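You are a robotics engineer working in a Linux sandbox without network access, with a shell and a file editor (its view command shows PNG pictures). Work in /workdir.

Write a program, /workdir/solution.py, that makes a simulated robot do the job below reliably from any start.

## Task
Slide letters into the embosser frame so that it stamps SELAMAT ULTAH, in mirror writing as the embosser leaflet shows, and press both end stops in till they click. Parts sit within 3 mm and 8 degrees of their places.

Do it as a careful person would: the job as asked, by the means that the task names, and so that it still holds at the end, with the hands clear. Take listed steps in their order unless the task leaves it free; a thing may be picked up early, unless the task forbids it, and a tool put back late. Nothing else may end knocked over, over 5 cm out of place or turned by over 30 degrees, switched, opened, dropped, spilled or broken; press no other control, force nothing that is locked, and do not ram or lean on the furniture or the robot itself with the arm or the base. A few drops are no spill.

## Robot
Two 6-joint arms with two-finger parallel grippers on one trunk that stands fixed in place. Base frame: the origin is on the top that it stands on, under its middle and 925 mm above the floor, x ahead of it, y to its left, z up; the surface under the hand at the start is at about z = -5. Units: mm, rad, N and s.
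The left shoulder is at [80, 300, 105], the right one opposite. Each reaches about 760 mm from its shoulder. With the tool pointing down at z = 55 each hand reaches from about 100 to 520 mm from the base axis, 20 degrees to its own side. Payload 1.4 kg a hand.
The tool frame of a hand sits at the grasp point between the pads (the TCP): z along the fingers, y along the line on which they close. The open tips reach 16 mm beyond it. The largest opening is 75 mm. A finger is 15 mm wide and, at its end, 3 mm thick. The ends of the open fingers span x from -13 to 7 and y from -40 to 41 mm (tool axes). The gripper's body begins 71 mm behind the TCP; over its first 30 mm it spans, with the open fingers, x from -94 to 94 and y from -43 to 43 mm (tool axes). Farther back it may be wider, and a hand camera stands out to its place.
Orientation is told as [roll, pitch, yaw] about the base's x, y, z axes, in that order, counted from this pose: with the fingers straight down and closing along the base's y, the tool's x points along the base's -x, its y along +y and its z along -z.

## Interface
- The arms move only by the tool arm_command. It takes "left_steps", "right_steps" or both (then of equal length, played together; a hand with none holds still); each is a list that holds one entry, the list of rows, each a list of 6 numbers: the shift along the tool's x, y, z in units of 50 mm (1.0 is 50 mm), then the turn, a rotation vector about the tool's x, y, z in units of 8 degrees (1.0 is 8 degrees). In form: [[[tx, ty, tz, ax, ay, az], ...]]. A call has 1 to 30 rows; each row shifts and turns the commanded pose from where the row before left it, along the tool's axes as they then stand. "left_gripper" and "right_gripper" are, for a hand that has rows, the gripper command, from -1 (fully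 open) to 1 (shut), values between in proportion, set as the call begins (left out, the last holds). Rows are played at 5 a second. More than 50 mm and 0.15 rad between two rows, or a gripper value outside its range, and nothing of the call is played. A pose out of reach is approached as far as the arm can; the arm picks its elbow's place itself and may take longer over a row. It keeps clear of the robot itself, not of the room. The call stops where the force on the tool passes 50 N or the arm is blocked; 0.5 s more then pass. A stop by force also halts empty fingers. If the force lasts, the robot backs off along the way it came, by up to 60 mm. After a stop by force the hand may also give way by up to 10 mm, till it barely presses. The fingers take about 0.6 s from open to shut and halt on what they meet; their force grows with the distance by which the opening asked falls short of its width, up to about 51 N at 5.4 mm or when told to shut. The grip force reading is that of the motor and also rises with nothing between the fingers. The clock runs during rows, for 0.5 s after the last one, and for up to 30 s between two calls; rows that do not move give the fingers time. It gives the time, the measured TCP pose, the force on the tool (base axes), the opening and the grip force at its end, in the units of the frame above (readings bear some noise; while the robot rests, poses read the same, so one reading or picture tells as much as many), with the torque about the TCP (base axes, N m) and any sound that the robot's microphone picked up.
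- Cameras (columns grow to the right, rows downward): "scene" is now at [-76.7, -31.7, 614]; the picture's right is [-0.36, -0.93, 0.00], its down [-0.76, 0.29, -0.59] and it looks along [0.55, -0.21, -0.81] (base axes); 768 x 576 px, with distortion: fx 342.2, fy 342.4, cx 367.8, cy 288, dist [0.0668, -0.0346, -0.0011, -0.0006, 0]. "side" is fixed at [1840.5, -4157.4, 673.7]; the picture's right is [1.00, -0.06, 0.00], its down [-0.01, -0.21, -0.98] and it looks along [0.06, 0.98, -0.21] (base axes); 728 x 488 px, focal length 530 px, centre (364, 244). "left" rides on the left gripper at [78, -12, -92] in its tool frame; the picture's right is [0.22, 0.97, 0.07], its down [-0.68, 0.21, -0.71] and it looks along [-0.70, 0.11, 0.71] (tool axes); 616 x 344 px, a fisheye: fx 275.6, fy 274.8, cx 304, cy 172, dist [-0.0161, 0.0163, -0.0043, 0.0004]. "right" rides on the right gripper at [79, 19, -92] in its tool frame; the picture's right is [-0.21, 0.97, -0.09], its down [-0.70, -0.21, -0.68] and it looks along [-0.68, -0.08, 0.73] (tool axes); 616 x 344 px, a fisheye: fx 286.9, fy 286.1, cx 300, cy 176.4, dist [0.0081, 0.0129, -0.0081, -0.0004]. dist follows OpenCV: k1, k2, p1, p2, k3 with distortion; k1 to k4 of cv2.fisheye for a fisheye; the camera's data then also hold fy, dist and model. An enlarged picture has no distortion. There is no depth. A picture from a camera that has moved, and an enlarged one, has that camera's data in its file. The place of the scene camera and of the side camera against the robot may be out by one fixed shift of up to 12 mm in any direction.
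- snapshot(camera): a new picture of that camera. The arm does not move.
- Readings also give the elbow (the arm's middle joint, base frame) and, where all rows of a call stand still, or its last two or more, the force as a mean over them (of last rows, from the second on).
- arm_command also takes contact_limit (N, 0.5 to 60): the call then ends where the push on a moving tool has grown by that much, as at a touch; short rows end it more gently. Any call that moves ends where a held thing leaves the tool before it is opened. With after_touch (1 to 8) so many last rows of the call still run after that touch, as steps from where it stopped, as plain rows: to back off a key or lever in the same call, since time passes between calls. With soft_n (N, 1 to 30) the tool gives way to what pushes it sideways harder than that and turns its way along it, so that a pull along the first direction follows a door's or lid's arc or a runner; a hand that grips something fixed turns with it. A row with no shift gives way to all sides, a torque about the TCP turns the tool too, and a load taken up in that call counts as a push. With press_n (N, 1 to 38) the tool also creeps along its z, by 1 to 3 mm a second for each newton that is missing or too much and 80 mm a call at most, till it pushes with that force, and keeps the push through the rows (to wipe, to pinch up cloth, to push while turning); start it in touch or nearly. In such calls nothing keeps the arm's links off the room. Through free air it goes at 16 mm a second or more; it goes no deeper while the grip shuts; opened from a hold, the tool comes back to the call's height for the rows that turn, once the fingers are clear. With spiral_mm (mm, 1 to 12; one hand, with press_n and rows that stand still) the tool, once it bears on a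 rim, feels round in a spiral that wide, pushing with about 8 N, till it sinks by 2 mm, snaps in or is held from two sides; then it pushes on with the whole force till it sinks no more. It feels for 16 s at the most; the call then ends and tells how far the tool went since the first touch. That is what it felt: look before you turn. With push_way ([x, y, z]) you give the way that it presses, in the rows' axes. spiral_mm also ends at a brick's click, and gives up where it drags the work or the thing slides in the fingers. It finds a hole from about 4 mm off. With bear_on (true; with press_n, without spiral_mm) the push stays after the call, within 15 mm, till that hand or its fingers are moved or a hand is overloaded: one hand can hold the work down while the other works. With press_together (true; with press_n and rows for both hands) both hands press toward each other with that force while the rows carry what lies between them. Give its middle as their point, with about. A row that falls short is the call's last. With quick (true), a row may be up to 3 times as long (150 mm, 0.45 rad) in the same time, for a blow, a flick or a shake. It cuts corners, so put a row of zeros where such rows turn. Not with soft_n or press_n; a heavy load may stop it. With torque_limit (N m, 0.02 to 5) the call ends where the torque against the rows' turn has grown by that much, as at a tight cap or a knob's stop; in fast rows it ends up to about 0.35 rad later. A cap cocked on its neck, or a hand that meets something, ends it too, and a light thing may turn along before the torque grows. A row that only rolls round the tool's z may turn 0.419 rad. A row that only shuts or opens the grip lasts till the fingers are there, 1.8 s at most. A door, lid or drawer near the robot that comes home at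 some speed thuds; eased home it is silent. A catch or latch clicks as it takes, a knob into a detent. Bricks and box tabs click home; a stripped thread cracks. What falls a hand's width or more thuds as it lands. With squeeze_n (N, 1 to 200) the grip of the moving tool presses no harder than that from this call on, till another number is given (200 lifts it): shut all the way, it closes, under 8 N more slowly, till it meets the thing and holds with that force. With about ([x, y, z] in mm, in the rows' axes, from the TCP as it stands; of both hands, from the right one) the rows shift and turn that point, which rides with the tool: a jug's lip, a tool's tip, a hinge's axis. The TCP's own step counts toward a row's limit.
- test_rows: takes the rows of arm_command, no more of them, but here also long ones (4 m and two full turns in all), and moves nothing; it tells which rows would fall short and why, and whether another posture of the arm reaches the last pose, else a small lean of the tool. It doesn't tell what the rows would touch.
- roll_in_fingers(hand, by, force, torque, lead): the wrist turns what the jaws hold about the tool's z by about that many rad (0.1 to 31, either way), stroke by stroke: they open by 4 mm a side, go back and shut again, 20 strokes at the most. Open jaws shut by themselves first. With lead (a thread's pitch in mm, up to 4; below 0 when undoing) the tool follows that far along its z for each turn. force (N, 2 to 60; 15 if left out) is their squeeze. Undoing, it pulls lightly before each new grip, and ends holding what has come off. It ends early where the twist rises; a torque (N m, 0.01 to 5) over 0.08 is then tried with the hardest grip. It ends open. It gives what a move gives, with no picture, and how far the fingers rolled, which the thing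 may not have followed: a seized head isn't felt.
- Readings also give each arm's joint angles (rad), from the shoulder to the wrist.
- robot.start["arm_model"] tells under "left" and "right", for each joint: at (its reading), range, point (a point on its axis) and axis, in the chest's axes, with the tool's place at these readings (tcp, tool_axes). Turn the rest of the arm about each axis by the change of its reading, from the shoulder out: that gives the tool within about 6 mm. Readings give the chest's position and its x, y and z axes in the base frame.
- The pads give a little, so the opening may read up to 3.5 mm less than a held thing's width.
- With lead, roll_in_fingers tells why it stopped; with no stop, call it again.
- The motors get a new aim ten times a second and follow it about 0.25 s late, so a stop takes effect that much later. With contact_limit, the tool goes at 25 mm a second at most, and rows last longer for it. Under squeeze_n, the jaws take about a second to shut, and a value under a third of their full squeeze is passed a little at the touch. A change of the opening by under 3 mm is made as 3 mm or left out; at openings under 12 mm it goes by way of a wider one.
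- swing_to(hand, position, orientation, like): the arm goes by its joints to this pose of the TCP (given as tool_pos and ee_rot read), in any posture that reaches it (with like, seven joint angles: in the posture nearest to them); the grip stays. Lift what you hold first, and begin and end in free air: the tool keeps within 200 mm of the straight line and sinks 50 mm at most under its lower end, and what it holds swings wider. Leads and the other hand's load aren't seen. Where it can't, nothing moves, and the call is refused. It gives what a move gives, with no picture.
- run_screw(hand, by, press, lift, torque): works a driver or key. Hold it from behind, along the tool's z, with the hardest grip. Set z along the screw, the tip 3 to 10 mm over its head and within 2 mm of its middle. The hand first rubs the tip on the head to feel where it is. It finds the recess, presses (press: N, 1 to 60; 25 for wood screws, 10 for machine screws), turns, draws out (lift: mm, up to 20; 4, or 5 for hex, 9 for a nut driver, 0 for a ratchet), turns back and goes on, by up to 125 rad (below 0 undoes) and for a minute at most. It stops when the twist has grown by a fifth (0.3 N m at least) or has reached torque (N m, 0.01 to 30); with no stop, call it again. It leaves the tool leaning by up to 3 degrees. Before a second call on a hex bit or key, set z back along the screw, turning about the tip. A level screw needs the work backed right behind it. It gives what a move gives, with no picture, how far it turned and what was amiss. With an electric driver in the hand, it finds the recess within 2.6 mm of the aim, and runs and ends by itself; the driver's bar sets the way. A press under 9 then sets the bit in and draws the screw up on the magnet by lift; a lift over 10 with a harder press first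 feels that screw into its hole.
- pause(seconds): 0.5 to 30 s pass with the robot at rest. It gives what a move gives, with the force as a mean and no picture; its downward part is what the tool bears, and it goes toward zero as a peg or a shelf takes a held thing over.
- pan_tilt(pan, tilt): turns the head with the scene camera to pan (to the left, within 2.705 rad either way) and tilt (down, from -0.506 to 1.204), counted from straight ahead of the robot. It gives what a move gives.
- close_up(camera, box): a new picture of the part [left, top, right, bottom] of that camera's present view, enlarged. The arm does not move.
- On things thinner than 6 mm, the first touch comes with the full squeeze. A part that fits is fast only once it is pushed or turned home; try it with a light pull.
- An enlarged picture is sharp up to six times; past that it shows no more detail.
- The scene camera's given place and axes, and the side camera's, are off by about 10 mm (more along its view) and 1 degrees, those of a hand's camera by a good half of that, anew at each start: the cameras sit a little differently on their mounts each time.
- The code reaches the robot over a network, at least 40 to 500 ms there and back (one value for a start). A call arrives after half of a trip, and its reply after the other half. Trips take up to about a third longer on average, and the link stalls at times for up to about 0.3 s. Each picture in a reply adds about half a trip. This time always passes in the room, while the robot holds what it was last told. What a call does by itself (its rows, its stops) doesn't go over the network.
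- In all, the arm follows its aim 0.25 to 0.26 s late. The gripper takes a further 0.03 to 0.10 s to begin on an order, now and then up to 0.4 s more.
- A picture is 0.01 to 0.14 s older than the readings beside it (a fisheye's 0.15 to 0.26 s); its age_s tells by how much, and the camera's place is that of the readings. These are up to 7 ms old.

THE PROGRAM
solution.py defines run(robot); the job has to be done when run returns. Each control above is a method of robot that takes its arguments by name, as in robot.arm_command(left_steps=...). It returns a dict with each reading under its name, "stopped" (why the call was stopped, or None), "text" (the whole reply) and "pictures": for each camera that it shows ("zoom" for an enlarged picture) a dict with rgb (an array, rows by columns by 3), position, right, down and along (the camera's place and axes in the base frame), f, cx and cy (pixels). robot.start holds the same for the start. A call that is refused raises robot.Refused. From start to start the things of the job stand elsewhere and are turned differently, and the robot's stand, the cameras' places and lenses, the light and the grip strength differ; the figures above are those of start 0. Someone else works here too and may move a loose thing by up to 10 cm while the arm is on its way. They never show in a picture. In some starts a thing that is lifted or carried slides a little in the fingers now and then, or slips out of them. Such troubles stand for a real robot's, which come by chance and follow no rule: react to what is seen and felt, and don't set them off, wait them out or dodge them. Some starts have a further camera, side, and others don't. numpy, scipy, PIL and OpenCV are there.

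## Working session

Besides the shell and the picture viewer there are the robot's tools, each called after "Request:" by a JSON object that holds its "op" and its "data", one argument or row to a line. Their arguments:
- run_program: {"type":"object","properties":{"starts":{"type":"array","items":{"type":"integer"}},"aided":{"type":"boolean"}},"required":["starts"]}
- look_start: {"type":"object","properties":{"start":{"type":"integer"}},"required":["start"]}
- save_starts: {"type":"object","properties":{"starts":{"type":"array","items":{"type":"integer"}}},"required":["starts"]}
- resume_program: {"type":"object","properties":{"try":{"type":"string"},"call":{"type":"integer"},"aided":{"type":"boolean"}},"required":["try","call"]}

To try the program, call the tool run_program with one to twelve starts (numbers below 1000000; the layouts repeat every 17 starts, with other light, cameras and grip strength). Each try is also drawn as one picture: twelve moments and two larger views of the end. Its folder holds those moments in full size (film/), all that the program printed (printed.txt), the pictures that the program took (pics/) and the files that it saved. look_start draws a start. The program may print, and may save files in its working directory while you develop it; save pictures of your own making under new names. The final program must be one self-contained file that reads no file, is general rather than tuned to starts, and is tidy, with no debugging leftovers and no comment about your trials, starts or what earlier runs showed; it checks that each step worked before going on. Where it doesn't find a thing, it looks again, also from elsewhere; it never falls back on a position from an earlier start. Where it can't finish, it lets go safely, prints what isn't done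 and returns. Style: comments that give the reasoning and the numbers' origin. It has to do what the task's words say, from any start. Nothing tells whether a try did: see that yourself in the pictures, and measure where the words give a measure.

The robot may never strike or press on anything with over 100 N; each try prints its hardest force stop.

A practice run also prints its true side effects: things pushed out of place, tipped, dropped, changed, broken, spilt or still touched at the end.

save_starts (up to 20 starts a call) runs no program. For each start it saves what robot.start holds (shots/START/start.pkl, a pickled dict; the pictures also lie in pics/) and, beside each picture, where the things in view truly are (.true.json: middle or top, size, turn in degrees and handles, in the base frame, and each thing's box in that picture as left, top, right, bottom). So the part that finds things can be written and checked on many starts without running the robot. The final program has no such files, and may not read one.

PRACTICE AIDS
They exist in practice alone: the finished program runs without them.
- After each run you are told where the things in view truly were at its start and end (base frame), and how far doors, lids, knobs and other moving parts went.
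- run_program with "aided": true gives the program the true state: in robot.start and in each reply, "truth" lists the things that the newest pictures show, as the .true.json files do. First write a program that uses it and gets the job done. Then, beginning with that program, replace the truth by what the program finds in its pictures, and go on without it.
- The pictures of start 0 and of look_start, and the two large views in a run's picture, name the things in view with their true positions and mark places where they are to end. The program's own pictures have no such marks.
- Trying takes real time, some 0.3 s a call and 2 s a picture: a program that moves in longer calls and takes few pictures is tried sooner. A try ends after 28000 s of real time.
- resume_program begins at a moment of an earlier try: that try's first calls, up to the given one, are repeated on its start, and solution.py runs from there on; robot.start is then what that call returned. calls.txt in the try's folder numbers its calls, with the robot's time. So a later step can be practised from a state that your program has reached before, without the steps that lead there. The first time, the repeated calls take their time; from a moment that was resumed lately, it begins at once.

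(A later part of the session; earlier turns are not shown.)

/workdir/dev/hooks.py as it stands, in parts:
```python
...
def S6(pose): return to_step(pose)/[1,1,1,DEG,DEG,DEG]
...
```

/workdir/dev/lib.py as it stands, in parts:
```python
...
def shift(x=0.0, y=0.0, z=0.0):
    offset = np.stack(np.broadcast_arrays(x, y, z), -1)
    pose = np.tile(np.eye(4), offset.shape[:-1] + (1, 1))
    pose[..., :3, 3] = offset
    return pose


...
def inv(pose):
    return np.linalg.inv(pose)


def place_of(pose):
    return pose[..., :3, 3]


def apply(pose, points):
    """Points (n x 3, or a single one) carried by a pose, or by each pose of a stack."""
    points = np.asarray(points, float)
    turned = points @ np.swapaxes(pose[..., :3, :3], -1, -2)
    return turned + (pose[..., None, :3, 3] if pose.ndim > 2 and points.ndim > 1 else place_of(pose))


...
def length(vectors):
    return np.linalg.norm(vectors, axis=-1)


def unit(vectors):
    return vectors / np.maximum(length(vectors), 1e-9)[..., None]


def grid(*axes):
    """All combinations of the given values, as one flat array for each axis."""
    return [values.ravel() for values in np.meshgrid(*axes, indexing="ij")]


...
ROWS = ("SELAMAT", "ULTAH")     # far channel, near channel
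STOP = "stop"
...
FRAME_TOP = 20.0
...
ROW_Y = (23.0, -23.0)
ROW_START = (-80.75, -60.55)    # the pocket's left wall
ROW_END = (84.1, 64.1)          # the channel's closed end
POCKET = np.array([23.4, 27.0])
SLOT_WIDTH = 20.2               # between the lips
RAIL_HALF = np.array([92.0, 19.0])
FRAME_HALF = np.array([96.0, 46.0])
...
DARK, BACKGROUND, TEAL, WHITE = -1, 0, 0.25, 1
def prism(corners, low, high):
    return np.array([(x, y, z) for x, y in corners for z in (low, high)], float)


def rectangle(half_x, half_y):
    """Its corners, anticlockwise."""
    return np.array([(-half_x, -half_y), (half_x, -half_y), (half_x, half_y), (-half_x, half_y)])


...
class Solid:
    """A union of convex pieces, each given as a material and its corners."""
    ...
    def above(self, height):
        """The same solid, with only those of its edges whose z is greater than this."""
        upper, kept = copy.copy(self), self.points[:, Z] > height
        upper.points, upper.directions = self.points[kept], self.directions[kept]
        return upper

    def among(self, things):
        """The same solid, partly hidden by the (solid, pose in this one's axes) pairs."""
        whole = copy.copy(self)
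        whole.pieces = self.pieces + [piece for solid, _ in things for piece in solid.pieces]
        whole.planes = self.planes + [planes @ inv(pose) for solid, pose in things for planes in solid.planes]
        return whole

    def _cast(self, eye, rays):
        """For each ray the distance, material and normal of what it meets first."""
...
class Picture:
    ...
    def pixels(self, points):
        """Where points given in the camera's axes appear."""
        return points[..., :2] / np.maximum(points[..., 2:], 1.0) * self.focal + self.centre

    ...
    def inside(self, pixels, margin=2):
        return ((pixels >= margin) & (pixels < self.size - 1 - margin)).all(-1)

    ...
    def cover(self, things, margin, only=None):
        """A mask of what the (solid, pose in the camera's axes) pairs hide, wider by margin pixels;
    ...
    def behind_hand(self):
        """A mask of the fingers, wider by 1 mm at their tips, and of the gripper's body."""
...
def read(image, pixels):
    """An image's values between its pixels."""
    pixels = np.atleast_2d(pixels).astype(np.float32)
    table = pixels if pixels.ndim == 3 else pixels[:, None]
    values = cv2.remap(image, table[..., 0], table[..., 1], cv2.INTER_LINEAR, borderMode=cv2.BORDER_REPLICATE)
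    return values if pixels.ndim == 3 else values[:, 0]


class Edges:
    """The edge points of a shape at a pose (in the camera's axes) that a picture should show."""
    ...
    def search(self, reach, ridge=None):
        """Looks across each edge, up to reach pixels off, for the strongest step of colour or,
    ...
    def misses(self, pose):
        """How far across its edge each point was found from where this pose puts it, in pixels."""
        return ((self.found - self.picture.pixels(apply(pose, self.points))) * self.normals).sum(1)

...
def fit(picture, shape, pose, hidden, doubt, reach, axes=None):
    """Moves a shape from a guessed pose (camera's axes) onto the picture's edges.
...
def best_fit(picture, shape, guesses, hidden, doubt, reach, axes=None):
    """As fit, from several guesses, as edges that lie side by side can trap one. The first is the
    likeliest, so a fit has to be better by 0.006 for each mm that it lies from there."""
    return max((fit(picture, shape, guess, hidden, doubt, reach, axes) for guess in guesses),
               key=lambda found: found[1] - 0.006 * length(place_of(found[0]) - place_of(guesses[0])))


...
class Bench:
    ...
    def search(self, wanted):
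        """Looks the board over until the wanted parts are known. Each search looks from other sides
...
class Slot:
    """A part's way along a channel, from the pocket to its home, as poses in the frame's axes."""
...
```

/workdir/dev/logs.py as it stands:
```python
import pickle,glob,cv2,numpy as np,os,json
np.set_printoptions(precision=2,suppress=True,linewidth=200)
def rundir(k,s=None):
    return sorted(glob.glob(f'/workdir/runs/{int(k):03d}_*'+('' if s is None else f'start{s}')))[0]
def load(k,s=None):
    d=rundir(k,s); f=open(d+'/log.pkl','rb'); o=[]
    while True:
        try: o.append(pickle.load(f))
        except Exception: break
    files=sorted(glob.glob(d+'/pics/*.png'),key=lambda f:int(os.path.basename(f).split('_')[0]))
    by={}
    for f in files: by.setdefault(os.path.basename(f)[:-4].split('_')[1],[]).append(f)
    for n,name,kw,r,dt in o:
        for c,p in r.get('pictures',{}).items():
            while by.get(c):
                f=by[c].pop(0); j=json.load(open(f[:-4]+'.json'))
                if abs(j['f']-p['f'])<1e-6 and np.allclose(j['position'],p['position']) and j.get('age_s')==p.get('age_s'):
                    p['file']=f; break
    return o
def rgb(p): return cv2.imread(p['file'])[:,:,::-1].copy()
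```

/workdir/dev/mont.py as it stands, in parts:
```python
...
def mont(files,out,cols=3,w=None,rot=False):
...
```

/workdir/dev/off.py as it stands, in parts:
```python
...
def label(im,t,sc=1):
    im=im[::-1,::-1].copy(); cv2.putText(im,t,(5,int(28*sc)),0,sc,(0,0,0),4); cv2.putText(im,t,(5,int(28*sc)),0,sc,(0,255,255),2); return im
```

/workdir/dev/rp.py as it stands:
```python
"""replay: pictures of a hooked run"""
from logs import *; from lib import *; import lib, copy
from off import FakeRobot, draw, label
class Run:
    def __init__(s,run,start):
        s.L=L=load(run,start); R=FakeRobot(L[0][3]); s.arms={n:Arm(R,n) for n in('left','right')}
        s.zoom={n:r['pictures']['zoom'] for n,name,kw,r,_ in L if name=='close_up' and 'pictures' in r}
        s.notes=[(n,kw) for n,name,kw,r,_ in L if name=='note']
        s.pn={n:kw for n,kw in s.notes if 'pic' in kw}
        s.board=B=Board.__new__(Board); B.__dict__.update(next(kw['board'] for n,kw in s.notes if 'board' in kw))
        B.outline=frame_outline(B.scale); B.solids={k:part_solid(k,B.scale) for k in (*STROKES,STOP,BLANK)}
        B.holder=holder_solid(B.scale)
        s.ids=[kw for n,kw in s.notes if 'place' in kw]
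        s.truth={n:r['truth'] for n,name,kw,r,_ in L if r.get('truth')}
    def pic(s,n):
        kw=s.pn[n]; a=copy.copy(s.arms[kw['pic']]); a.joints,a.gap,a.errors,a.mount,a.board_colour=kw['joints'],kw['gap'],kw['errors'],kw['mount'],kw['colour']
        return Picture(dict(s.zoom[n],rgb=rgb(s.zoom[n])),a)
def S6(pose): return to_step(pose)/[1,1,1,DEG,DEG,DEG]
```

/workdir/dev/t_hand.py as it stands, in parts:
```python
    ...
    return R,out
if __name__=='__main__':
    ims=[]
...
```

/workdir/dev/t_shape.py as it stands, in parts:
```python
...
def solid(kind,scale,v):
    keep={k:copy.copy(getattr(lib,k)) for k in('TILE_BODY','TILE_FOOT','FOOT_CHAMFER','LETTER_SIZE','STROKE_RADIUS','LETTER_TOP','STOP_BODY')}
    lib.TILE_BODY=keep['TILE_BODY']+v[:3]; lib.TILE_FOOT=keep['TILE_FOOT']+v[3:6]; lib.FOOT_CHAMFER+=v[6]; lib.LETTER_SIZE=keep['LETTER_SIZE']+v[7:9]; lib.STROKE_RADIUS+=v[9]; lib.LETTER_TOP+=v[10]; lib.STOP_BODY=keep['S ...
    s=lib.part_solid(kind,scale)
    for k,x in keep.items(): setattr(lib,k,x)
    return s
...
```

```bash
cd /workdir/dev && for s in 5 6; do echo == $s; grep -A400 'pick stop' ../runs/014_start$s/dev.txt | grep -v identify | awk '/pick [A-Z]/{p=0} /pick stop/{p=1} p' | sed 's/frame \[[^]]*\] //; s/  */ /g; s/\[ /[/g; s/ \]/]/g' | cut -c1-130 | grep -v ' gap' | head -48; done; echo == 10; grep -B3 -A1 TROUBLE ../runs/014_start10/dev.txt | cut -c1-150
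```

```text
== 5
[370] pick stop right [313.7 -231.4 27.8] tilt 4 cost 0.1 to frame
[378] held slip [1.6 0. -3.2] rel [-2.7 3.2 29.5 10.6 -3.1 -0.4] F [-1.9, -2.4, -1.0] [0.82, 0.98]
[380] held slip [1.9 0.3 -3.4] rel [-2.7 3.5 11.9 10.2 -0.5 -0.2] F [3.3, 3.4, 1.0] [0.76, 0.96]
[383] held slip [1.9 0.4 -0.8] rel [-0.1 -0.2 5.6 0.2 3.5 -0.1] F [-0.4, -0.6, -0.1] [0.75, 0.94]
[386] held slip [2.1 0.4 -3.4] rel [-2.7 2.3 13.2 10.3 -2.5 -0.1] F [0.1, -0.1, -0.6] [0.77, 0.97]
[389] held slip [1.3 -0.2 -3.1] rel [-0.8 1.3 5.3 0.4 0.9 -0.4] F [-0.7, -0.9, -0.7] [0.82, 0.98]
[392] held slip [1.7 0.1 -3.3] rel [-3.2 3.6 12.9 10. -0.3 0.6] F [3.5, 4.6, 0.3] [0.77, 0.95]
[395] held slip [0.7 -0.6 0.] rel [-4.6 1.3 3.5 0.6 3.8 0.2] F [0.9, 0.9, -0.8] [0.85, 0.98]
[400] part stop right 2.2 [-1.6 0.8 0.7 0.7 0. -1.6] [0.93, 0.57, 0.58]
[407] TROUBLE the end stop doesn't click
[416] part stop right 1.9 [0.6 0.8 0.4 0.7 0.1 -1.5] [0.93, 0.63, 0.58]
[423] TROUBLE the end stop doesn't click
[432] pick stop right [369.4 -34.8 48.8] tilt 9 cost 0.1 to [315. -231.2 1.2]
[443] pick stop right [314.9 -232.1 27.8] tilt 4 cost 0.1 to frame
[448] held slip [1.4 1.7 -2.8] rel [-0.7 2.8 27.5 10.4 -3.2 -0.7] F [-1.8, -2.9, -1.0] [0.82, 0.99]
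[450] held slip [1.1 1.6 0.] rel [-2.8 2.3 10.4 9.9 2.3 0.3] F [3.7, 3.7, 0.9] [0.75, 0.96]
[453] held slip [3.3 3.3 -1.6] rel [2. 0.7 9.2 0.1 -0.8 0.8] F [-1.8, -0.7, -1.4] [0.77, 0.97]
[456] held slip [0.3 1. 0.7] rel [-8.1 3.5 10.3 10.7 2.4 -0.7] F [3.4, 2.5, 0.3] [0.87, 0.96]
[459] held slip [2. 2.3 -0.8] rel [-0.7 1.4 10.5 0.1 -0.3 0.6] F [-2.1, -1.5, -1.5] [0.7, 0.97]
[462] held slip [1.2 1.6 -2.8] rel [-4.6 3.4 10.5 9.9 -2.3 -0.3] F [4.6, 4.1, 0.8] [0.78, 0.96]
[465] held slip [1.6 1.9 -0.8] rel [-0.8 -0.5 2.8 -0.2 2.4 0.5] F [-1.0, 0.3, -1.6] [0.58, 0.98]
[470] part stop right 0.8 [-1.6 0.2 -0.9 -0.3 0.2 -0.2] [0.91, 0.97, 0.72]
[474] heard: snap [-2.3, -1.3, 21.1]
[642] pick stop left [261.5 -107.5 33.8] tilt 12 cost 0.3 to frame
[650] held slip [3.8 -2.2 1.2] rel [0.2 1.4 21.5 9.8 1.5 -0.6] F [-0.2, 1.1, 1.4] [0.83, 0.95]
[652] held slip [3.6 -2. 1.3] rel [-3. 1.1 11.8 9.8 0.2 -0.1] F [2.2, -2.7, -0.8] [0.87, 0.97]
[655] held slip [3.2 -1.5 0.9] rel [1.4 -1.6 7.1 0.4 -0.4 0.4] F [-3.0, 2.1, -0.4] [0.84, 0.91]
[658] held slip [3.5 -1.9 1.4] rel [-5.1 1.5 10. 9.6 0.4 -0.4] F [2.1, -2.2, 1.4] [0.84, 0.98]
[661] held slip [1.7 0.2 0.2] rel [1.4 -0.4 9.7 0.6 -1.4 -0.2] F [-1.7, 2.7, -0.8] [0.81, 0.84]
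[664] held slip [3.5 -1.9 1.3] rel [-3.1 3.2 8.6 9.9 1.1 0.2] F [2.8, -3.7, 0.4] [0.83, 0.93]
[667] held slip [3.4 -1.8 1.4] rel [2.6 2.3 8.2 1.2 -0.1 -0.1] F [-3.4, 3.5, -0.9] [0.84, 0.97]
[670] held slip [3.4 -1.9 1.4] rel [-1. 1.6 9.1 9.8 -0.5 -0.3] F [1.9, -2.3, 0.4] [0.86, 0.97]
[673] held slip [3.2 -1.5 1.] rel [-1.5 -0.4 6.4 1. -0.1 0.7] F [-1.2, 0.9, -0.8] [0.85, 0.98]
[676] held slip [3.6 -2. 1.4] rel [-1.7 2.7 11.1 9.8 0.3 -0.8] F [2.5, -2.3, 0.7] [0.87, 0.92]
[679] held slip [3. -1.4 1.2] rel [-1.3 -0.8 7.8 1.1 -0.1 0.8] F [-1.9, 1.7, -1.6] [0.86, 0.99]
[680] TROUBLE the stop doesn't go into the pocket
[695] pick stop right [263.2 -108.4 30.6] tilt 5 cost 1.0 to frame
[702] held slip [-0.5 0.9 -0.5] rel [-5.7 5.9 26.9 9.9 -0.4 0.6] F [-1.4, -3.3, -0.6] [0.8, 0.94]
[704] held slip [-0.4 0.9 -0.7] rel [-1.5 1.4 10.3 9.7 -0.5 0.4] F [2.0, 1.9, -0.2] [0.76, 0.89]
[707] held slip [-1.5 -0.2 -3.2] rel [-2.4 1.1 -1.7 0.3 -2.8 -0.9] F [-1.0, 0.9, -1.2] [0.73, 0.97]
[712] part stop right 0.5 [-1.5 1.1 -1.4 0.1 -0.6 -0.8] [0.98, 0.98, 0.74]
[716] heard: snap [0.6, 1.8, 22.8]
== 6
[317] pick stop left [432.4 131.7 29.9] tilt 12 cost 0.3 to frame
[326] held slip [0.2 -1.3 2.5] rel [-2.3 3.7 26.7 10.8 2.2 -0.1] F [-0.7, 3.1, -0.8] [0.9, 0.99]
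[328] held slip [0.2 -1.2 2.6] rel [-5.1 3. 8.8 9.8 0.4 0.5] F [1.7, -3.3, 0.3] [0.85, 0.94]
[331] held slip [-0.5 -0.4 2.1] rel [0.7 0.1 2.2 -0.2 -0.2 -0.4] F [-2.7, 1.6, -1.1] [0.65, 0.94]
[336] part stop left -1.7 [0.6 0.2 0.6 0.1 1.3 -0.9] [0.96, 0.96, 0.81]
[341] heard: snap [-1.4, 1.3, 29.2]
[540] pick stop left [494.4 28.3 30.] tilt 24 cost 1.8 to frame
[546] held slip [-0.5 -1.7 1.2] rel [-3. 6.1 24.1 11. 1.2 -0.1] F [0.3, -0.7, 1.1] [0.88, 0.94]
[548] held slip [-0.4 -1.7 1.] rel [-2.6 3.6 11.8 9.7 0. -0.2] F [1.7, -2.1, 0.5] [0.85, 0.92]
[551] held slip [-0.3 -1.8 1.1] rel [-2.4 -1. 7.4 0.4 0.2 -0.1] F [-1.2, 1.3, -0.6] [0.87, 0.98]
[554] held slip [-1.4 -1.3 1.5] rel [-2.5 2.4 9.8 9.7 0.7 -0.6] F [2.4, -2.5, 0.4] [0.86, 0.91]
[557] held slip [-1.6 -1.2 1.5] rel [-1.3 -0.9 9.6 0.2 -0.4 -0.1] F [0.8, -0.6, 0.2] [0.87, 0.98]
[560] held slip [-1.4 -1.3 1.6] rel [-3.9 1.3 10.8 9.8 0.7 -0.1] F [1.9, -2.7, 0.2] [0.85, 0.95]
[563] held slip [-3.2 -0.4 1.8] rel [5.3 3.2 -0.5 0.2 0.1 0.3] F [-3.1, 3.0, -1.2] [0.72, 0.69]
[566] held slip [-0.7 -1.7 1.5] rel [-6.4 -0.3 15.1 10.2 -0.1 -0.3] F [2.4, -2.7, 0.4] [0.85, 0.92]
[569] held slip [-1.9 -0.3 -0.2] rel [-0.3 3.4 3.9 0.1 -2. 0.3] F [-1.8, 1.4, -1.6] [0.52, 0.77]
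[572] held slip [-1.4 -1.3 1.7] rel [-2.4 -0. 9.2 9.9 2.1 0.4] F [1.8, -2.7, 1.1] [0.78, 0.89]
[575] held slip [-1.4 -1.3 1.8] rel [0.3 3.4 2.6 0.1 0.1 -0.7] F [-1.8, 1.1, -2.6] [0.73, 0.74]
[576] TROUBLE the stop doesn't go into the pocket
[591] pick stop left [492.1 29.1 30.7] tilt 24 cost 1.6 to frame
[598] held slip [1. -1.1 1.2] rel [-0.7 6.5 25.1 10.5 1.3 -0.] F [1.0, 1.2, 1.8] [0.89, 0.95]
[600] held slip [0.8 -1. 1.3] rel [-4.3 2.3 13.8 10.2 0.2 0.3] F [1.3, -2.8, 0.8] [0.84, 0.95]
[603] held slip [0.9 -0.7 0.4] rel [7.5 2.9 -3.6 -0.3 -1.1 -0.8] F [-0.2, -0.5, -0.9] [0.62, 0.7]
[606] held slip [0.9 -1.1 1.2] rel [-9.4 -0.9 17.2 10.2 1.1 0.8] F [2.3, -2.6, 0.0] [0.84, 0.93]
[609] held slip [0.8 -0.8 0.6] rel [0.7 3.1 2. -0.2 -0.9 -1.] F [-1.0, -0.3, -0.8] [0.6, 0.77]
[612] held slip [0.3 -0.8 1.4] rel [-2.5 -2.3 10.2 10.6 0.9 0.7] F [2.3, -2.1, 0.1] [0.83, 0.9]
[615] held slip [-0.2 -0.7 0.4] rel [0.1 3.2 3.1 -0.5 -1.2 -0.9] F [-0.8, -0.2, -0.5] [0.61, 0.77]
[618] held slip [0.4 -0.9 1.4] rel [0.2 -1.1 11.6 10.6 1. 0.7] F [2.3, -2.7, 0.5] [0.86, 0.9]
[621] held slip [-1.3 0. 1.6] rel [-0.9 3.3 4.4 -0.1 -0.2 -0.3] F [-2.0, 1.9, -0.8] [0.59, 0.72]
[624] held slip [-0.3 -0.5 1.5] rel [-1.7 -0.4 10.2 10.6 0.4 0.5] F [2.4, -3.6, 0.4] [0.8, 0.89]
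[627] held slip [0.1 -0.7 1.4] rel [7.6 3.7 4.1 0.4 -0.8 -0.2] F [-1.3, 1.6, -1.3] [0.71, 0.73]
[628] TROUBLE the stop doesn't go into the pocket
[641] pick stop left [489.9 31.1 30.] tilt 20 cost 1.3 to frame
[647] held slip [0.7 -0.3 1.6] rel [-3.4 4.8 23.5 10.2 2.1 -0.3] F [-1.6, 1.9, 0.4] [0.87, 0.87]
[649] held slip [1.3 -0.5 1.2] rel [-1.3 4.3 13.1 10.2 -0.4 0.2] F [1.6, -3.1, 0.8] [0.81, 0.92]
[652] held slip [1.6 -0.7 1.1] rel [-2.1 -0.5 7.1 0.6 -0.1 -0.1] F [-1.3, 1.1, -0.1] [0.87, 0.97]
[655] held slip [0.7 -0.3 1.6] rel [-4.5 1.6 12.4 9.6 0.6 0.] F [2.1, -2.6, -0.3] [0.84, 0.94]
[658] held slip [0.6 -0.2 1.7] rel [1.3 4. 2.7 0.4 -0.2 -0.1] F [-0.5, 0.8, -0.4] [0.7, 0.72]
[661] held slip [0.5 -0.2 1.7] rel [-2.6 -1.3 12. 9.9 0.3 0.1] F [2.6, -3.6, 0.8] [0.83, 0.88]
[664] held slip [-1.2 0.7 2.2] rel [-0.2 -3.3 2.4 0.2 0.2 -0.3] F [-1.8, 1.4, -1.5] [0.64, 0.73]
[667] held slip [0.6 -0.3 1.8] rel [0.7 7.5 12.4 10.1 -0.3 -0.3] F [2.0, -2.9, 0.3] [0.86, 0.93]
[670] held slip [0.2 1. -0.8] rel [1.4 -2.9 3. 0.6 -2.8 0.4] F [-1.9, 2.2, -1.5] [0.58, 0.7]
[673] held slip [0.4 -0.1 1.7] rel [-0.8 6.7 10.8 9.7 2.1 -0.6] F [1.8, -2.6, 0.5] [0.79, 0.89]
[676] held slip [0.4 -0.2 1.9] rel [1. 0.1 1.9 0.5 0.3 -0.3] F [-0.1, 0.2, -1.5] [0.7, 0.96]
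[681] part stop left -2.8 [1.4 -0.1 1.4 -0.5 -1.5 -0.3] [0.99, 0.89, 0.82]
[685] heard: snap [-0.4, 0.3, 21.9]
== 10
[489] identify [295.   57.9  13.1] stop [295.3  59.7  13.8] -155 -0.01
[493] identify [295.3  59.7  13.8] stop [292.3  55.   12.8] -35 0.0
[493] pick stop left [296.7  59.8  23.9] tilt -35 cost 0.8 to [290.7  57.4   5.7]
[502] TROUBLE the left hand stays 9 mm off its aim
[506] identify [292.3  55.   12.8] stop [291.7  54.1  13. ] -18 0.0
[506] pick stop left [296.1  58.8  24. ] tilt -35 cost 0.8 to [290.7  57.4   5.7]
[515] TROUBLE the left hand stays 8 mm off its aim
[519] identify [291.7  54.1  13. ] stop [292.3  54.2  15.1] -15 0.0
```

```bash
cd /workdir/dev && python3 show.py 14 6 3 512 551 560 563 569 603 609; grep -E '^\[(548|551|554|557|560|563|566|569|600|603|609)\]' ../runs/014_start6/dev.txt | sed 's/  */ /g' | cut -c1-150
```

```text
[548] held slip [-0.4 -1.7 1. ] frame [ 1. -2.1 3. ] rel [-2.6 3.6 11.8 9.7 0. -0.2] F [1.7, -2.1, 0.5] [0.85, 0.92]
[551] held slip [-0.3 -1.8 1.1] frame [ 2.9 -2.6 0.4] rel [-2.4 -1. 7.4 0.4 0.2 -0.1] F [-1.2, 1.3, -0.6] [0.87, 0.98]
[554] held slip [-1.4 -1.3 1.5] frame [ 0.9 -2.2 3.3] rel [-2.5 2.4 9.8 9.7 0.7 -0.6] F [2.4, -2.5, 0.4] [0.86, 0.91]
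[557] held slip [-1.6 -1.2 1.5] frame [ 2. -2.6 0.7] rel [-1.3 -0.9 9.6 0.2 -0.4 -0.1] F [0.8, -0.6, 0.2] [0.87, 0.98]
[560] held slip [-1.4 -1.3 1.6] frame [ 2.6 -1.2 2.1] rel [-3.9 1.3 10.8 9.8 0.7 -0.1] F [1.9, -2.7, 0.2] [0.85, 0.95]
[563] held slip [-3.2 -0.4 1.8] frame [-5.3 -5.7 5.7] rel [ 5.3 3.2 -0.5 0.2 0.1 0.3] F [-3.1, 3.0, -1.2] [0.72, 0.69]
[566] held slip [-0.7 -1.7 1.5] frame [ 1.1 -1.2 2.2] rel [-6.4 -0.3 15.1 10.2 -0.1 -0.3] F [2.4, -2.7, 0.4] [0.85, 0.92]
[569] held slip [-1.9 -0.3 -0.2] frame [ 1.2 -5.9 0.5] rel [-0.3 3.4 3.9 0.1 -2. 0.3] F [-1.8, 1.4, -1.6] [0.52, 0.77]
[600] held slip [ 0.8 -1. 1.3] frame [ 1.2 -1.5 2. ] rel [-4.3 2.3 13.8 10.2 0.2 0.3] F [1.3, -2.8, 0.8] [0.84, 0.95]
[603] held slip [ 0.9 -0.7 0.4] frame [-5.2 -5.7 5.7] rel [ 7.5 2.9 -3.6 -0.3 -1.1 -0.8] F [-0.2, -0.5, -0.9] [0.62, 0.7]
[609] held slip [ 0.8 -0.8 0.6] frame [ 1.3 -5.8 0.5] rel [ 0.7 3.1 2. -0.2 -0.9 -1. ] F [-1.0, -0.3, -0.8] [0.6, 0.77]
```

View /workdir/view/a.png

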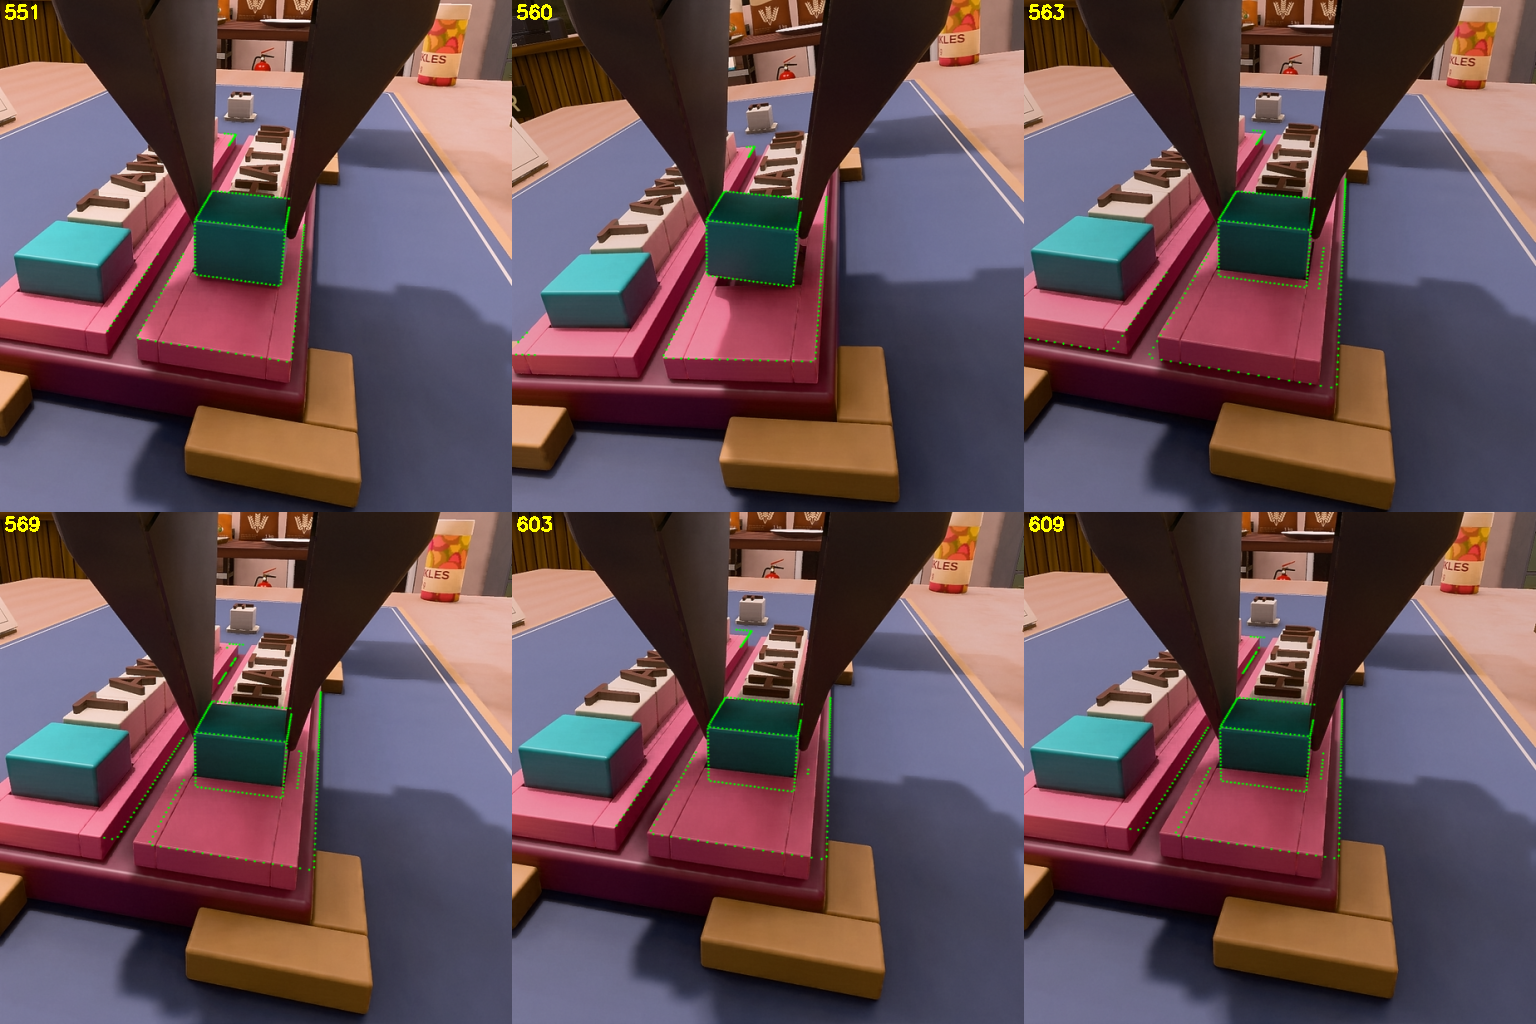

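```bash
cd /workdir/dev
cat > fr2.py <<'EOF'
from rp import *
ORDER=[(r,i,k) for r,w in enumerate(ROWS) for i,k in enumerate((*w,STOP))]
def sights(run,st):
    """R, [(n, what, slot, filled, part pose in the world, logged frame fit, logged share, note)]"""
    R=Run(run,st); B=R.board; out=[]; F={}
    for n,kw in R.notes:
        if 'cls' in kw: F.setdefault(kw['fit'],[]).append(kw)
    last=[n for n,kw in R.notes if 'board' in kw][1:2] or [1e9]
    for n,kw in R.notes:
        if n>last[0]: break
        if 'held' in kw or 'chan' in kw:
            m=kw.get('held') or kw['chan']; slots=[Slot(B,*o) for o in ORDER[:kw['filled']+1]]; s=slots[-1]
            fs=F.get(m,[])
            if 'held' in kw:
                if len(fs)<6: continue
                at=max(fs[:5],key=lambda f:f['share'])['pose']; fr=max(fs[5:],key=lambda f:f['share'])
            else: s.short=kw['short']; at=None; fr=max(fs[:-10],key=lambda f:f['share'])
            out.append((m,'held' if 'held' in kw else 'chan',s,slots[:-1],at,fr['pose'],fr['share'],kw))
    return R,out
EOF
cat > /tmp/a.py <<'EOF'
import sys; sys.path.insert(0,'/workdir/dev')
from fr2 import *
np.set_printoptions(precision=1,suppress=True,linewidth=220)
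# profile of edge strength down the rails' near faces (z), and for the base in (outward, z)
zs=np.arange(8,22.1,.5); outs=np.arange(-3,3.1,.5); zb=np.arange(-2,15.1,.5)
for st in 1,4,6,7:
    R,S=sights(14,st); B=R.board; P={'x':[],'y':[]}; Q={'x':[],'y':[]}
    for m,w,s,filled,at,f,sh,kw in S[::3]:
        if sh<0.93: continue
        p=R.pic(m); eye=place_of(inv(f)); h=p.behind_hand()
        g=np.sqrt(sum((cv2.Sobel(p.root,cv2.CV_32F,*o)**2).sum(2) for o in((1,0),(0,1))))/8
        def val(pts):
            u=p.pixels(apply(f,pts*B.scale)); ok=p.inside(u)&(read(h,u)==0)
            return np.median(read(g,u)[ok]) if ok.sum()>5 else np.nan
        sx,sy=np.sign(eye[:2])
        if abs(eye[0])>130:
            t=np.r_[-40:-6:2,6:40:2.]
            P['x'].append([val(np.c_[0*t+92*sx,t,0*t+z]) for z in zs]); t=np.arange(-25,25.,2)
            Q['x'].append([[val(np.c_[0*t+(96+o)*sx,t,0*t+z]) for z in zb] for o in outs])
        if abs(eye[1])>80:
            t=np.arange(-70,70.,3)
            P['y'].append([val(np.c_[t,0*t+42*sy,0*t+z]) for z in zs])
            Q['y'].append([[val(np.c_[t,0*t+(46+o)*sy,0*t+z]) for z in zb] for o in outs])
    for k in 'xy':
        if P[k]:
            a=np.nanmean(P[k],0); print(st,B.scale.round(2).tolist(),k,len(P[k]),'rail peaks',[(float(zs[i]),round(float(a[i]))) for i in range(1,len(zs)-1) if a[i]>max(a[i-1],a[i+1],3)],end=' ')
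            a=np.nanmean(Q[k],0)[6]; print('base',[(float(zb[i]),round(float(a[i]))) for i in range(1,len(zb)-1) if a[i]>max(a[i-1],a[i+1],3)])
EOF
python3 /tmp/a.py 2>&1 | grep -v -i warn
python3 - <<'EOF'
import re,collections
for st in 1,2,3,4,5,6,7,10:
    out=[];sc=[]
    for l in open(f'/workdir/runs/014_start{st}/dev.txt'):
        m=re.match(r'\[\d+\] pick (\w+) (\w).*tilt (-?\d+).*to frame',l)
        if m: out.append([m[1][0]+m[2]+m[3],0,0])
        elif ' held slip' in l: out[-1][1]+=1; sc.append(float(l.split('[')[-1].split(',')[0]))
        elif '  part ' in l: out[-1][2]+=1
    print(st,' '.join(f'{k}:{a//2}/{b}' for k,a,b in out),sorted(sc)[:3])
EOF
```

```text
1 [0.89, 0.89, 0.92] x 11 rail peaks [(10.5, 27), (13.5, 28), (20.0, 41)] base [(2.5, 14), (7.5, 3), (12.5, 14)]
1 [0.89, 0.89, 0.92] y 4 rail peaks [(10.5, 33), (14.0, 16), (20.0, 62)] base [(2.5, 12), (13.0, 21)]
4 [1.01, 1.01, 0.9] x 9 rail peaks [(10.0, 27), (11.0, 27), (13.5, 46), (17.0, 3), (20.0, 57)] base [(2.0, 20), (6.0, 5), (7.0, 5), (8.5, 5), (12.0, 19), (14.0, 17)]
4 [1.01, 1.01, 0.9] y 3 rail peaks [(10.0, 37), (11.5, 38), (13.5, 23), (20.0, 80)] base [(0.0, 9), (2.5, 14), (7.0, 4), (8.0, 4), (12.5, 29)]
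6 [1.01, 1.01, 1.01] x 3 rail peaks [(11.0, 30), (13.5, 42), (20.0, 50)] base [(1.5, 20), (12.0, 18)]
6 [1.01, 1.01, 1.01] y 1 rail peaks [(10.0, 36), (13.5, 34), (20.0, 61)] base [(0.0, 9), (2.0, 16), (12.5, 24)]
7 [0.93, 0.93, 0.92] x 4 rail peaks [(10.5, 37), (13.5, 46), (20.0, 55)] base [(2.0, 22), (8.5, 3), (9.5, 3), (12.5, 17), (14.5, 14)]
7 [0.93, 0.93, 0.92] y 3 rail peaks [(10.5, 33), (13.5, 33), (20.0, 63)] base [(2.5, 16), (6.0, 3), (12.5, 22)]
1 Sl4:1/2 El4:2/2 Ll4:1/2 Al4:1/2 Mr20:2/2 Al4:1/2 Tl8:1/2 sl4:0/0 sl4:1/1 Ul4:1/2 Ll4:1/2 Tr16:1/2 Al4:2/2 Hl4:2/0 Hl4:1/2 sl8:1/1 [0.47, 0.51, 0.52]
2 Sr20:1/2 El4:1/2 Ll4:1/2 Ar20:1/2 Ml4:1/2 Ar28:1/2 Tl4:1/2 sl4:2/1 Ul4:2/2 Ll4:1/2 [0.61, 0.65, 0.66]
3 Sr8:1/2 El12:1/2 Lr0:1/2 Ar4:1/2 Mr12:1/2 Al12:2/2 Tr0:1/2 sl12:2/1 Ur4:1/2 [0.46, 0.53, 0.54]
4 Sl4:1/2 El4:1/2 Ll-4:1/2 Al0:1/2 Ml24:1/2 Al4:1/2 Tr28:1/2 sl4:1/1 Ul4:1/2 Lr20:1/2 Tl28:1/2 Al4:1/2 Hl4:2/2 sl15:1/1 [0.59, 0.59, 0.59]
5 Sr4:1/2 Er4:1/2 Lr4:2/2 Al20:1/2 Mr4:1/2 Ar4:1/2 Tr4:1/2 sr4:3/2 sr4:3/1 Ur12:1/2 Ll12:1/2 Tl28:2/2 Ar0:1/2 Hr8:1/2 sl12:5/0 sr5:1/1 [0.49, 0.56, 0.57]
6 Sr4:1/2 Er4:1/2 Lr4:1/2 Ar4:1/2 Mr4:1/2 Ar0:1/2 Tr4:1/2 sl12:1/1 Ul16:1/2 Lr4:1/4 Tr4:1/2 Ar4:1/2 Hr4:2/2 sl24:5/0 sl24:5/0 sl20:5/1 [0.52, 0.56, 0.58]
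7 Sr4:1/2 Er4:1/2 Lr4:1/2 Ar4:1/2 Ml8:1/2 Ar4:1/2 Tl16:2/2 sr12:1/1 Ul4:1/2 Ll4:1/2 Tl4:4/2 Al20:1/2 Hr5:1/2 sr12:1/1 [0.56, 0.57, 0.58]
10 Sr12:1/2 El16:1/2 Ll16:1/2 Al16:1/2 Mr8:1/2 Al20:1/2 Tr8:2/2 sr8:1/1 Ul12:1/2 Lr20:1/2 Tl12:1/2 Ar8:1/2 Hr4:1/2 sr8:1/1 [0.5, 0.53, 0.56]
```

```bash
cd /workdir/dev && cat > t_fr2.py <<'EOF'
from fr2 import *; import sys,time
np.set_printoptions(precision=2,suppress=True,linewidth=220)
def frame_solid(scale,base):
    P=[]
    for y,start,end in zip(ROW_Y,ROW_START,ROW_END):
        lips=start+POCKET[X]; (hx,hy),w=RAIL_HALF,POCKET[Y]/2
        polys=[[(x,v) for x in xs for v in(-hy,hy)] for xs in((-hx,start),(end,hx))]
        for s in(-1,1): polys+=[[(x,s*v) for x in(start,end) for v in(w,hy)],[(lips,s*w),(lips,s*(w-1.4)),(lips+2.9,s*SLOT_WIDTH/2),(end,s*SLOT_WIDTH/2),(end,s*w)]]
        P+=[(WHITE,prism(np.add(q,[0,y]),16.6 if len(q)==5 else 13.5,FRAME_TOP)*scale) for q in polys]
    b=Solid([(DARK,prism(rectangle(*FRAME_HALF),0,12.4)*scale)],2.)
    return Solid(P,2.).among([(b,np.eye(4))])
class Fixed:
    def __init__(s,e): s.e=e
    def edges(s,eye): return s.e
def variant(v,p,B,FS,s,filled,at,guess):
    parts=[(s.solid,at)]+[(q.solid,guess@q.home) for q in filled]; eye=place_of(inv(guess))
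    if v=='A': return B.outline,p.behind_hand()|p.cover(parts,p.focal/50)
    e=[a.copy() for a in FS.edges(eye)]
    if v in 'CDE':
        top=(e[0][:,2]>FRAME_TOP*B.scale[2]-.01)&(e[3]==0); e[3][top]=np.sign(e[2][top,2])
    if v in 'BC': return Fixed(e),p.behind_hand()|p.cover(parts,p.focal/50)
    if v=='D': return Fixed(e),p.behind_hand()|p.cover(parts,p.focal/90)
    if v=='E':
        st=[q for q in filled if q.kind==STOP]
        for q in st:
            f=q.solid.above(7.2*B.scale[2]).edges(apply(inv(q.home),eye)); e=[np.concatenate([a,b]) for a,b in zip(e,(apply(q.home,f[0]),*f[1:]))]
            d,_,_=Solid([(TEAL,apply(q.home,q.solid.corners))])._cast(eye,unit(e[0]-eye)); k=d>length(e[0]-eye)-.5; e=[a[k] for a in e]
        return Fixed(e),p.behind_hand()|p.cover([(s.solid,at)]+[(q.solid,guess@q.home) for q in filled if q.kind!=STOP],p.focal/50)
if __name__=='__main__':
  for st in map(int,sys.argv[2:]):
    R,S=sights(14,st); B=R.board; FS=frame_solid(B.scale,0); S=[x for i,x in enumerate(S) if x[6]<0.9 or len(x[3])>=12 and i%2 or i%6==0]; O={v:[] for v in sys.argv[1]}
    for m,w,s,filled,at,f,sh,kw in S:
        p=R.pic(m); guess=inv(p.camera)@B.frame; at=guess@s.now if at is None else at
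        for v in O:
            shape,h=variant(v,p,B,FS,s,filled,at,guess)
            T=[fit(p,shape,g,h,[3,3,2,.006,.006,.008],3.) for g in guess@shift(*grid((0,-4.5,4.5),(0,-4.5,4.5)))]
            T=[(q,c-.006*length(place_of(q-guess)),c) for q,c in T]; q,c,c0=max(T,key=lambda t:t[1])
            sec=max([t[1] for t in T if length(place_of((t[0]-q)@s.pocket))>2.],default=0)
            O[v].append(np.r_[m,c0,c-sec,S6(inv(guess@s.pocket)@q@s.pocket)[:3]])
    ref=np.median([np.array(a)[:,3:] for a in O.values()],0)
    for v,A in O.items():
        A=np.array(A); print(st,v,len(A),'score',np.percentile(A[:,1],[0,10,50]),'margin',np.percentile(A[:,2],[0,10,50]),'mean',A[:,3:].mean(0).round(1),'sd',A[:,3:].std(0).round(1),'odd',A[length(A[:,3:]-ref)>2,0].astype(int))
EOF
(python3 t_fr2.py ABCDE 1 5 > /tmp/o1 2>&1 &) ; python3 t_fr2.py ABCDE 6 7; sleep 20; cat /tmp/o1
```

```text
6 A 44 score [0.69 0.72 0.91] margin [0.   0.02 0.11] mean [-0.1 -2.1  1.6] sd [1.9 2.1 1.4] odd [575 603 627 658]
6 B 44 score [0.53 0.64 0.9 ] margin [0.   0.06 0.15] mean [-0.1 -1.7  1.8] sd [1.5 1.8 1.3] odd [615 627]
6 C 44 score [0.52 0.66 0.86] margin [0.01 0.03 0.11] mean [-0.3 -2.   2. ] sd [2.1 2.  1.8] odd [575 603 615 627 658 670]
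6 D 44 score [0.44 0.66 0.86] margin [0.   0.03 0.13] mean [-0.8 -1.9  2.3] sd [2.4 1.8 1.9] odd [416 516 569 575 603 609 615 621 627 664 670]
6 E 44 score [0.45 0.49 0.81] margin [0.   0.02 0.17] mean [-0.  -1.6  1.7] sd [1.3 1.7 1.1] odd [533 563 569 575 603 609 615 621 627 649 664]
7 A 26 score [0.78 0.8  0.96] margin [0.02 0.07 0.11] mean [-0.6 -0.7  2.2] sd [1.6 0.7 1.2] odd [381 383]
7 B 26 score [0.67 0.77 0.91] margin [0.01 0.02 0.12] mean [-0.  -0.3  1.7] sd [2.1 1.5 1.7] odd [383 464 574]
7 C 26 score [0.65 0.73 0.89] margin [0.01 0.03 0.09] mean [-0.2 -0.6  2. ] sd [1.6 0.6 1.2] odd [383 543 582]
7 D 26 score [0.65 0.72 0.89] margin [0.01 0.03 0.11] mean [-0.1 -0.6  2. ] sd [1.6 0.6 1.1] odd [422 543 582]
7 E 26 score [0.6  0.68 0.87] margin [0.06 0.07 0.14] mean [-0.1 -0.4  1.7] sd [1.8 0.6 1.1] odd [422 464 513]
1 A 27 score [0.73 0.82 0.94] margin [0.01 0.05 0.13] mean [ 0.4 -0.8  1.6] sd [1.9 0.8 1.1] odd [202 233 428 430 486 517 519 525 555 561]
1 B 27 score [0.58 0.69 0.79] margin [0.   0.01 0.07] mean [ 1.  -0.5  1.2] sd [2.4 1.  1. ] odd [495 555 561]
1 C 27 score [0.63 0.72 0.78] margin [0.   0.01 0.08] mean [ 1.  -1.1  2. ] sd [2.4 1.9 2. ] odd [495]
1 D 27 score [0.65 0.72 0.78] margin [0.   0.01 0.09] mean [ 0.7 -1.1  2. ] sd [2.2 1.9 2. ] odd [550 570]
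1 E 27 score [0.55 0.62 0.75] margin [0.01 0.02 0.09] mean [ 0.6 -1.1  1.7] sd [2.  1.9 1.9] odd [486 489 517 519 550 570]
5 A 39 score [0.84 0.86 0.91] margin [0.02 0.06 0.12] mean [-0.5 -0.2  1.9] sd [1.5 1.1 0.8] odd [548 655 661 676]
5 B 39 score [0.62 0.83 0.91] margin [0.01 0.06 0.14] mean [-0.  -0.2  2.1] sd [2.1 1.1 0.9] odd []
5 C 39 score [0.63 0.72 0.82] margin [0.01 0.03 0.09] mean [ 0.3 -0.2  2.1] sd [2.2 1.1 0.9] odd [488 626]
5 D 39 score [0.58 0.73 0.83] margin [0.   0.03 0.09] mean [ 0.4 -0.2  2. ] sd [2.1 1.1 0.9] odd [488 626 712]
5 E 39 score [0.43 0.73 0.79] margin [0.04 0.07 0.13] mean [-0.  -0.2  1.8] sd [1.6 1.  0.8] odd [548 655 661 676]
```

```bash
cd /workdir/dev && cat > /tmp/a.py <<'EOF'
import sys; sys.path.insert(0,'/workdir/dev')
from t_fr2 import *; from mont import mont
ims=[]
for st,ns in (6,(615,627,569)),(1,(555,519,550)):
    R,S=sights(14,st); B=R.board; FS=frame_solid(B.scale,0)
    for m,w,s,filled,at,f,sh,kw in S:
        if m not in ns: continue
        p=R.pic(m); guess=inv(p.camera)@B.frame; at=guess@s.now if at is None else at
        shape,h=variant('E',p,B,FS,s,filled,at,guess)
        q,c=best_fit(p,shape,guess@shift(*grid((0,-4.5,4.5),(0,-4.5,4.5))),h,[3,3,2,.006,.006,.008],3.); print(m,round(c,2),S6(inv(guess)@q))
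        im=np.ascontiguousarray(p.root[...,::-1]*.72).clip(0,255).astype(np.uint8); e=Edges(p,shape,q,h).search(1.8)
        for u,ok in zip(e.pixels,(np.abs(e.misses(q))<1.)&(e.weights>.25)): cv2.circle(im,tuple((u*16).astype(int)),14,(0,255,0) if ok else (255,0,0),-1,cv2.LINE_AA,4)
        ims.append(label(im[::-1,::-1][60:].copy(),str(m)))
mont(ims,'../view/a.png',3)
EOF
python3 /tmp/a.py
```

```text
569 0.5 [-1.87 -5.69  4.69 -0.45 -1.07  0.27]
615 0.49 [-1.57 -5.68  4.55 -0.43 -1.    0.19]
627 0.49 [-1.4  -5.38  4.42 -0.43 -1.03  0.2 ]
519 0.58 [-0.57 -0.29  1.33 -0.45 -0.31  0.06]
550 0.62 [-1.33 -1.99  2.37  0.02 -0.55 -0.27]
555 0.76 [ 0.68 -6.97  7.61  0.15 -0.02 -0.1 ]
```

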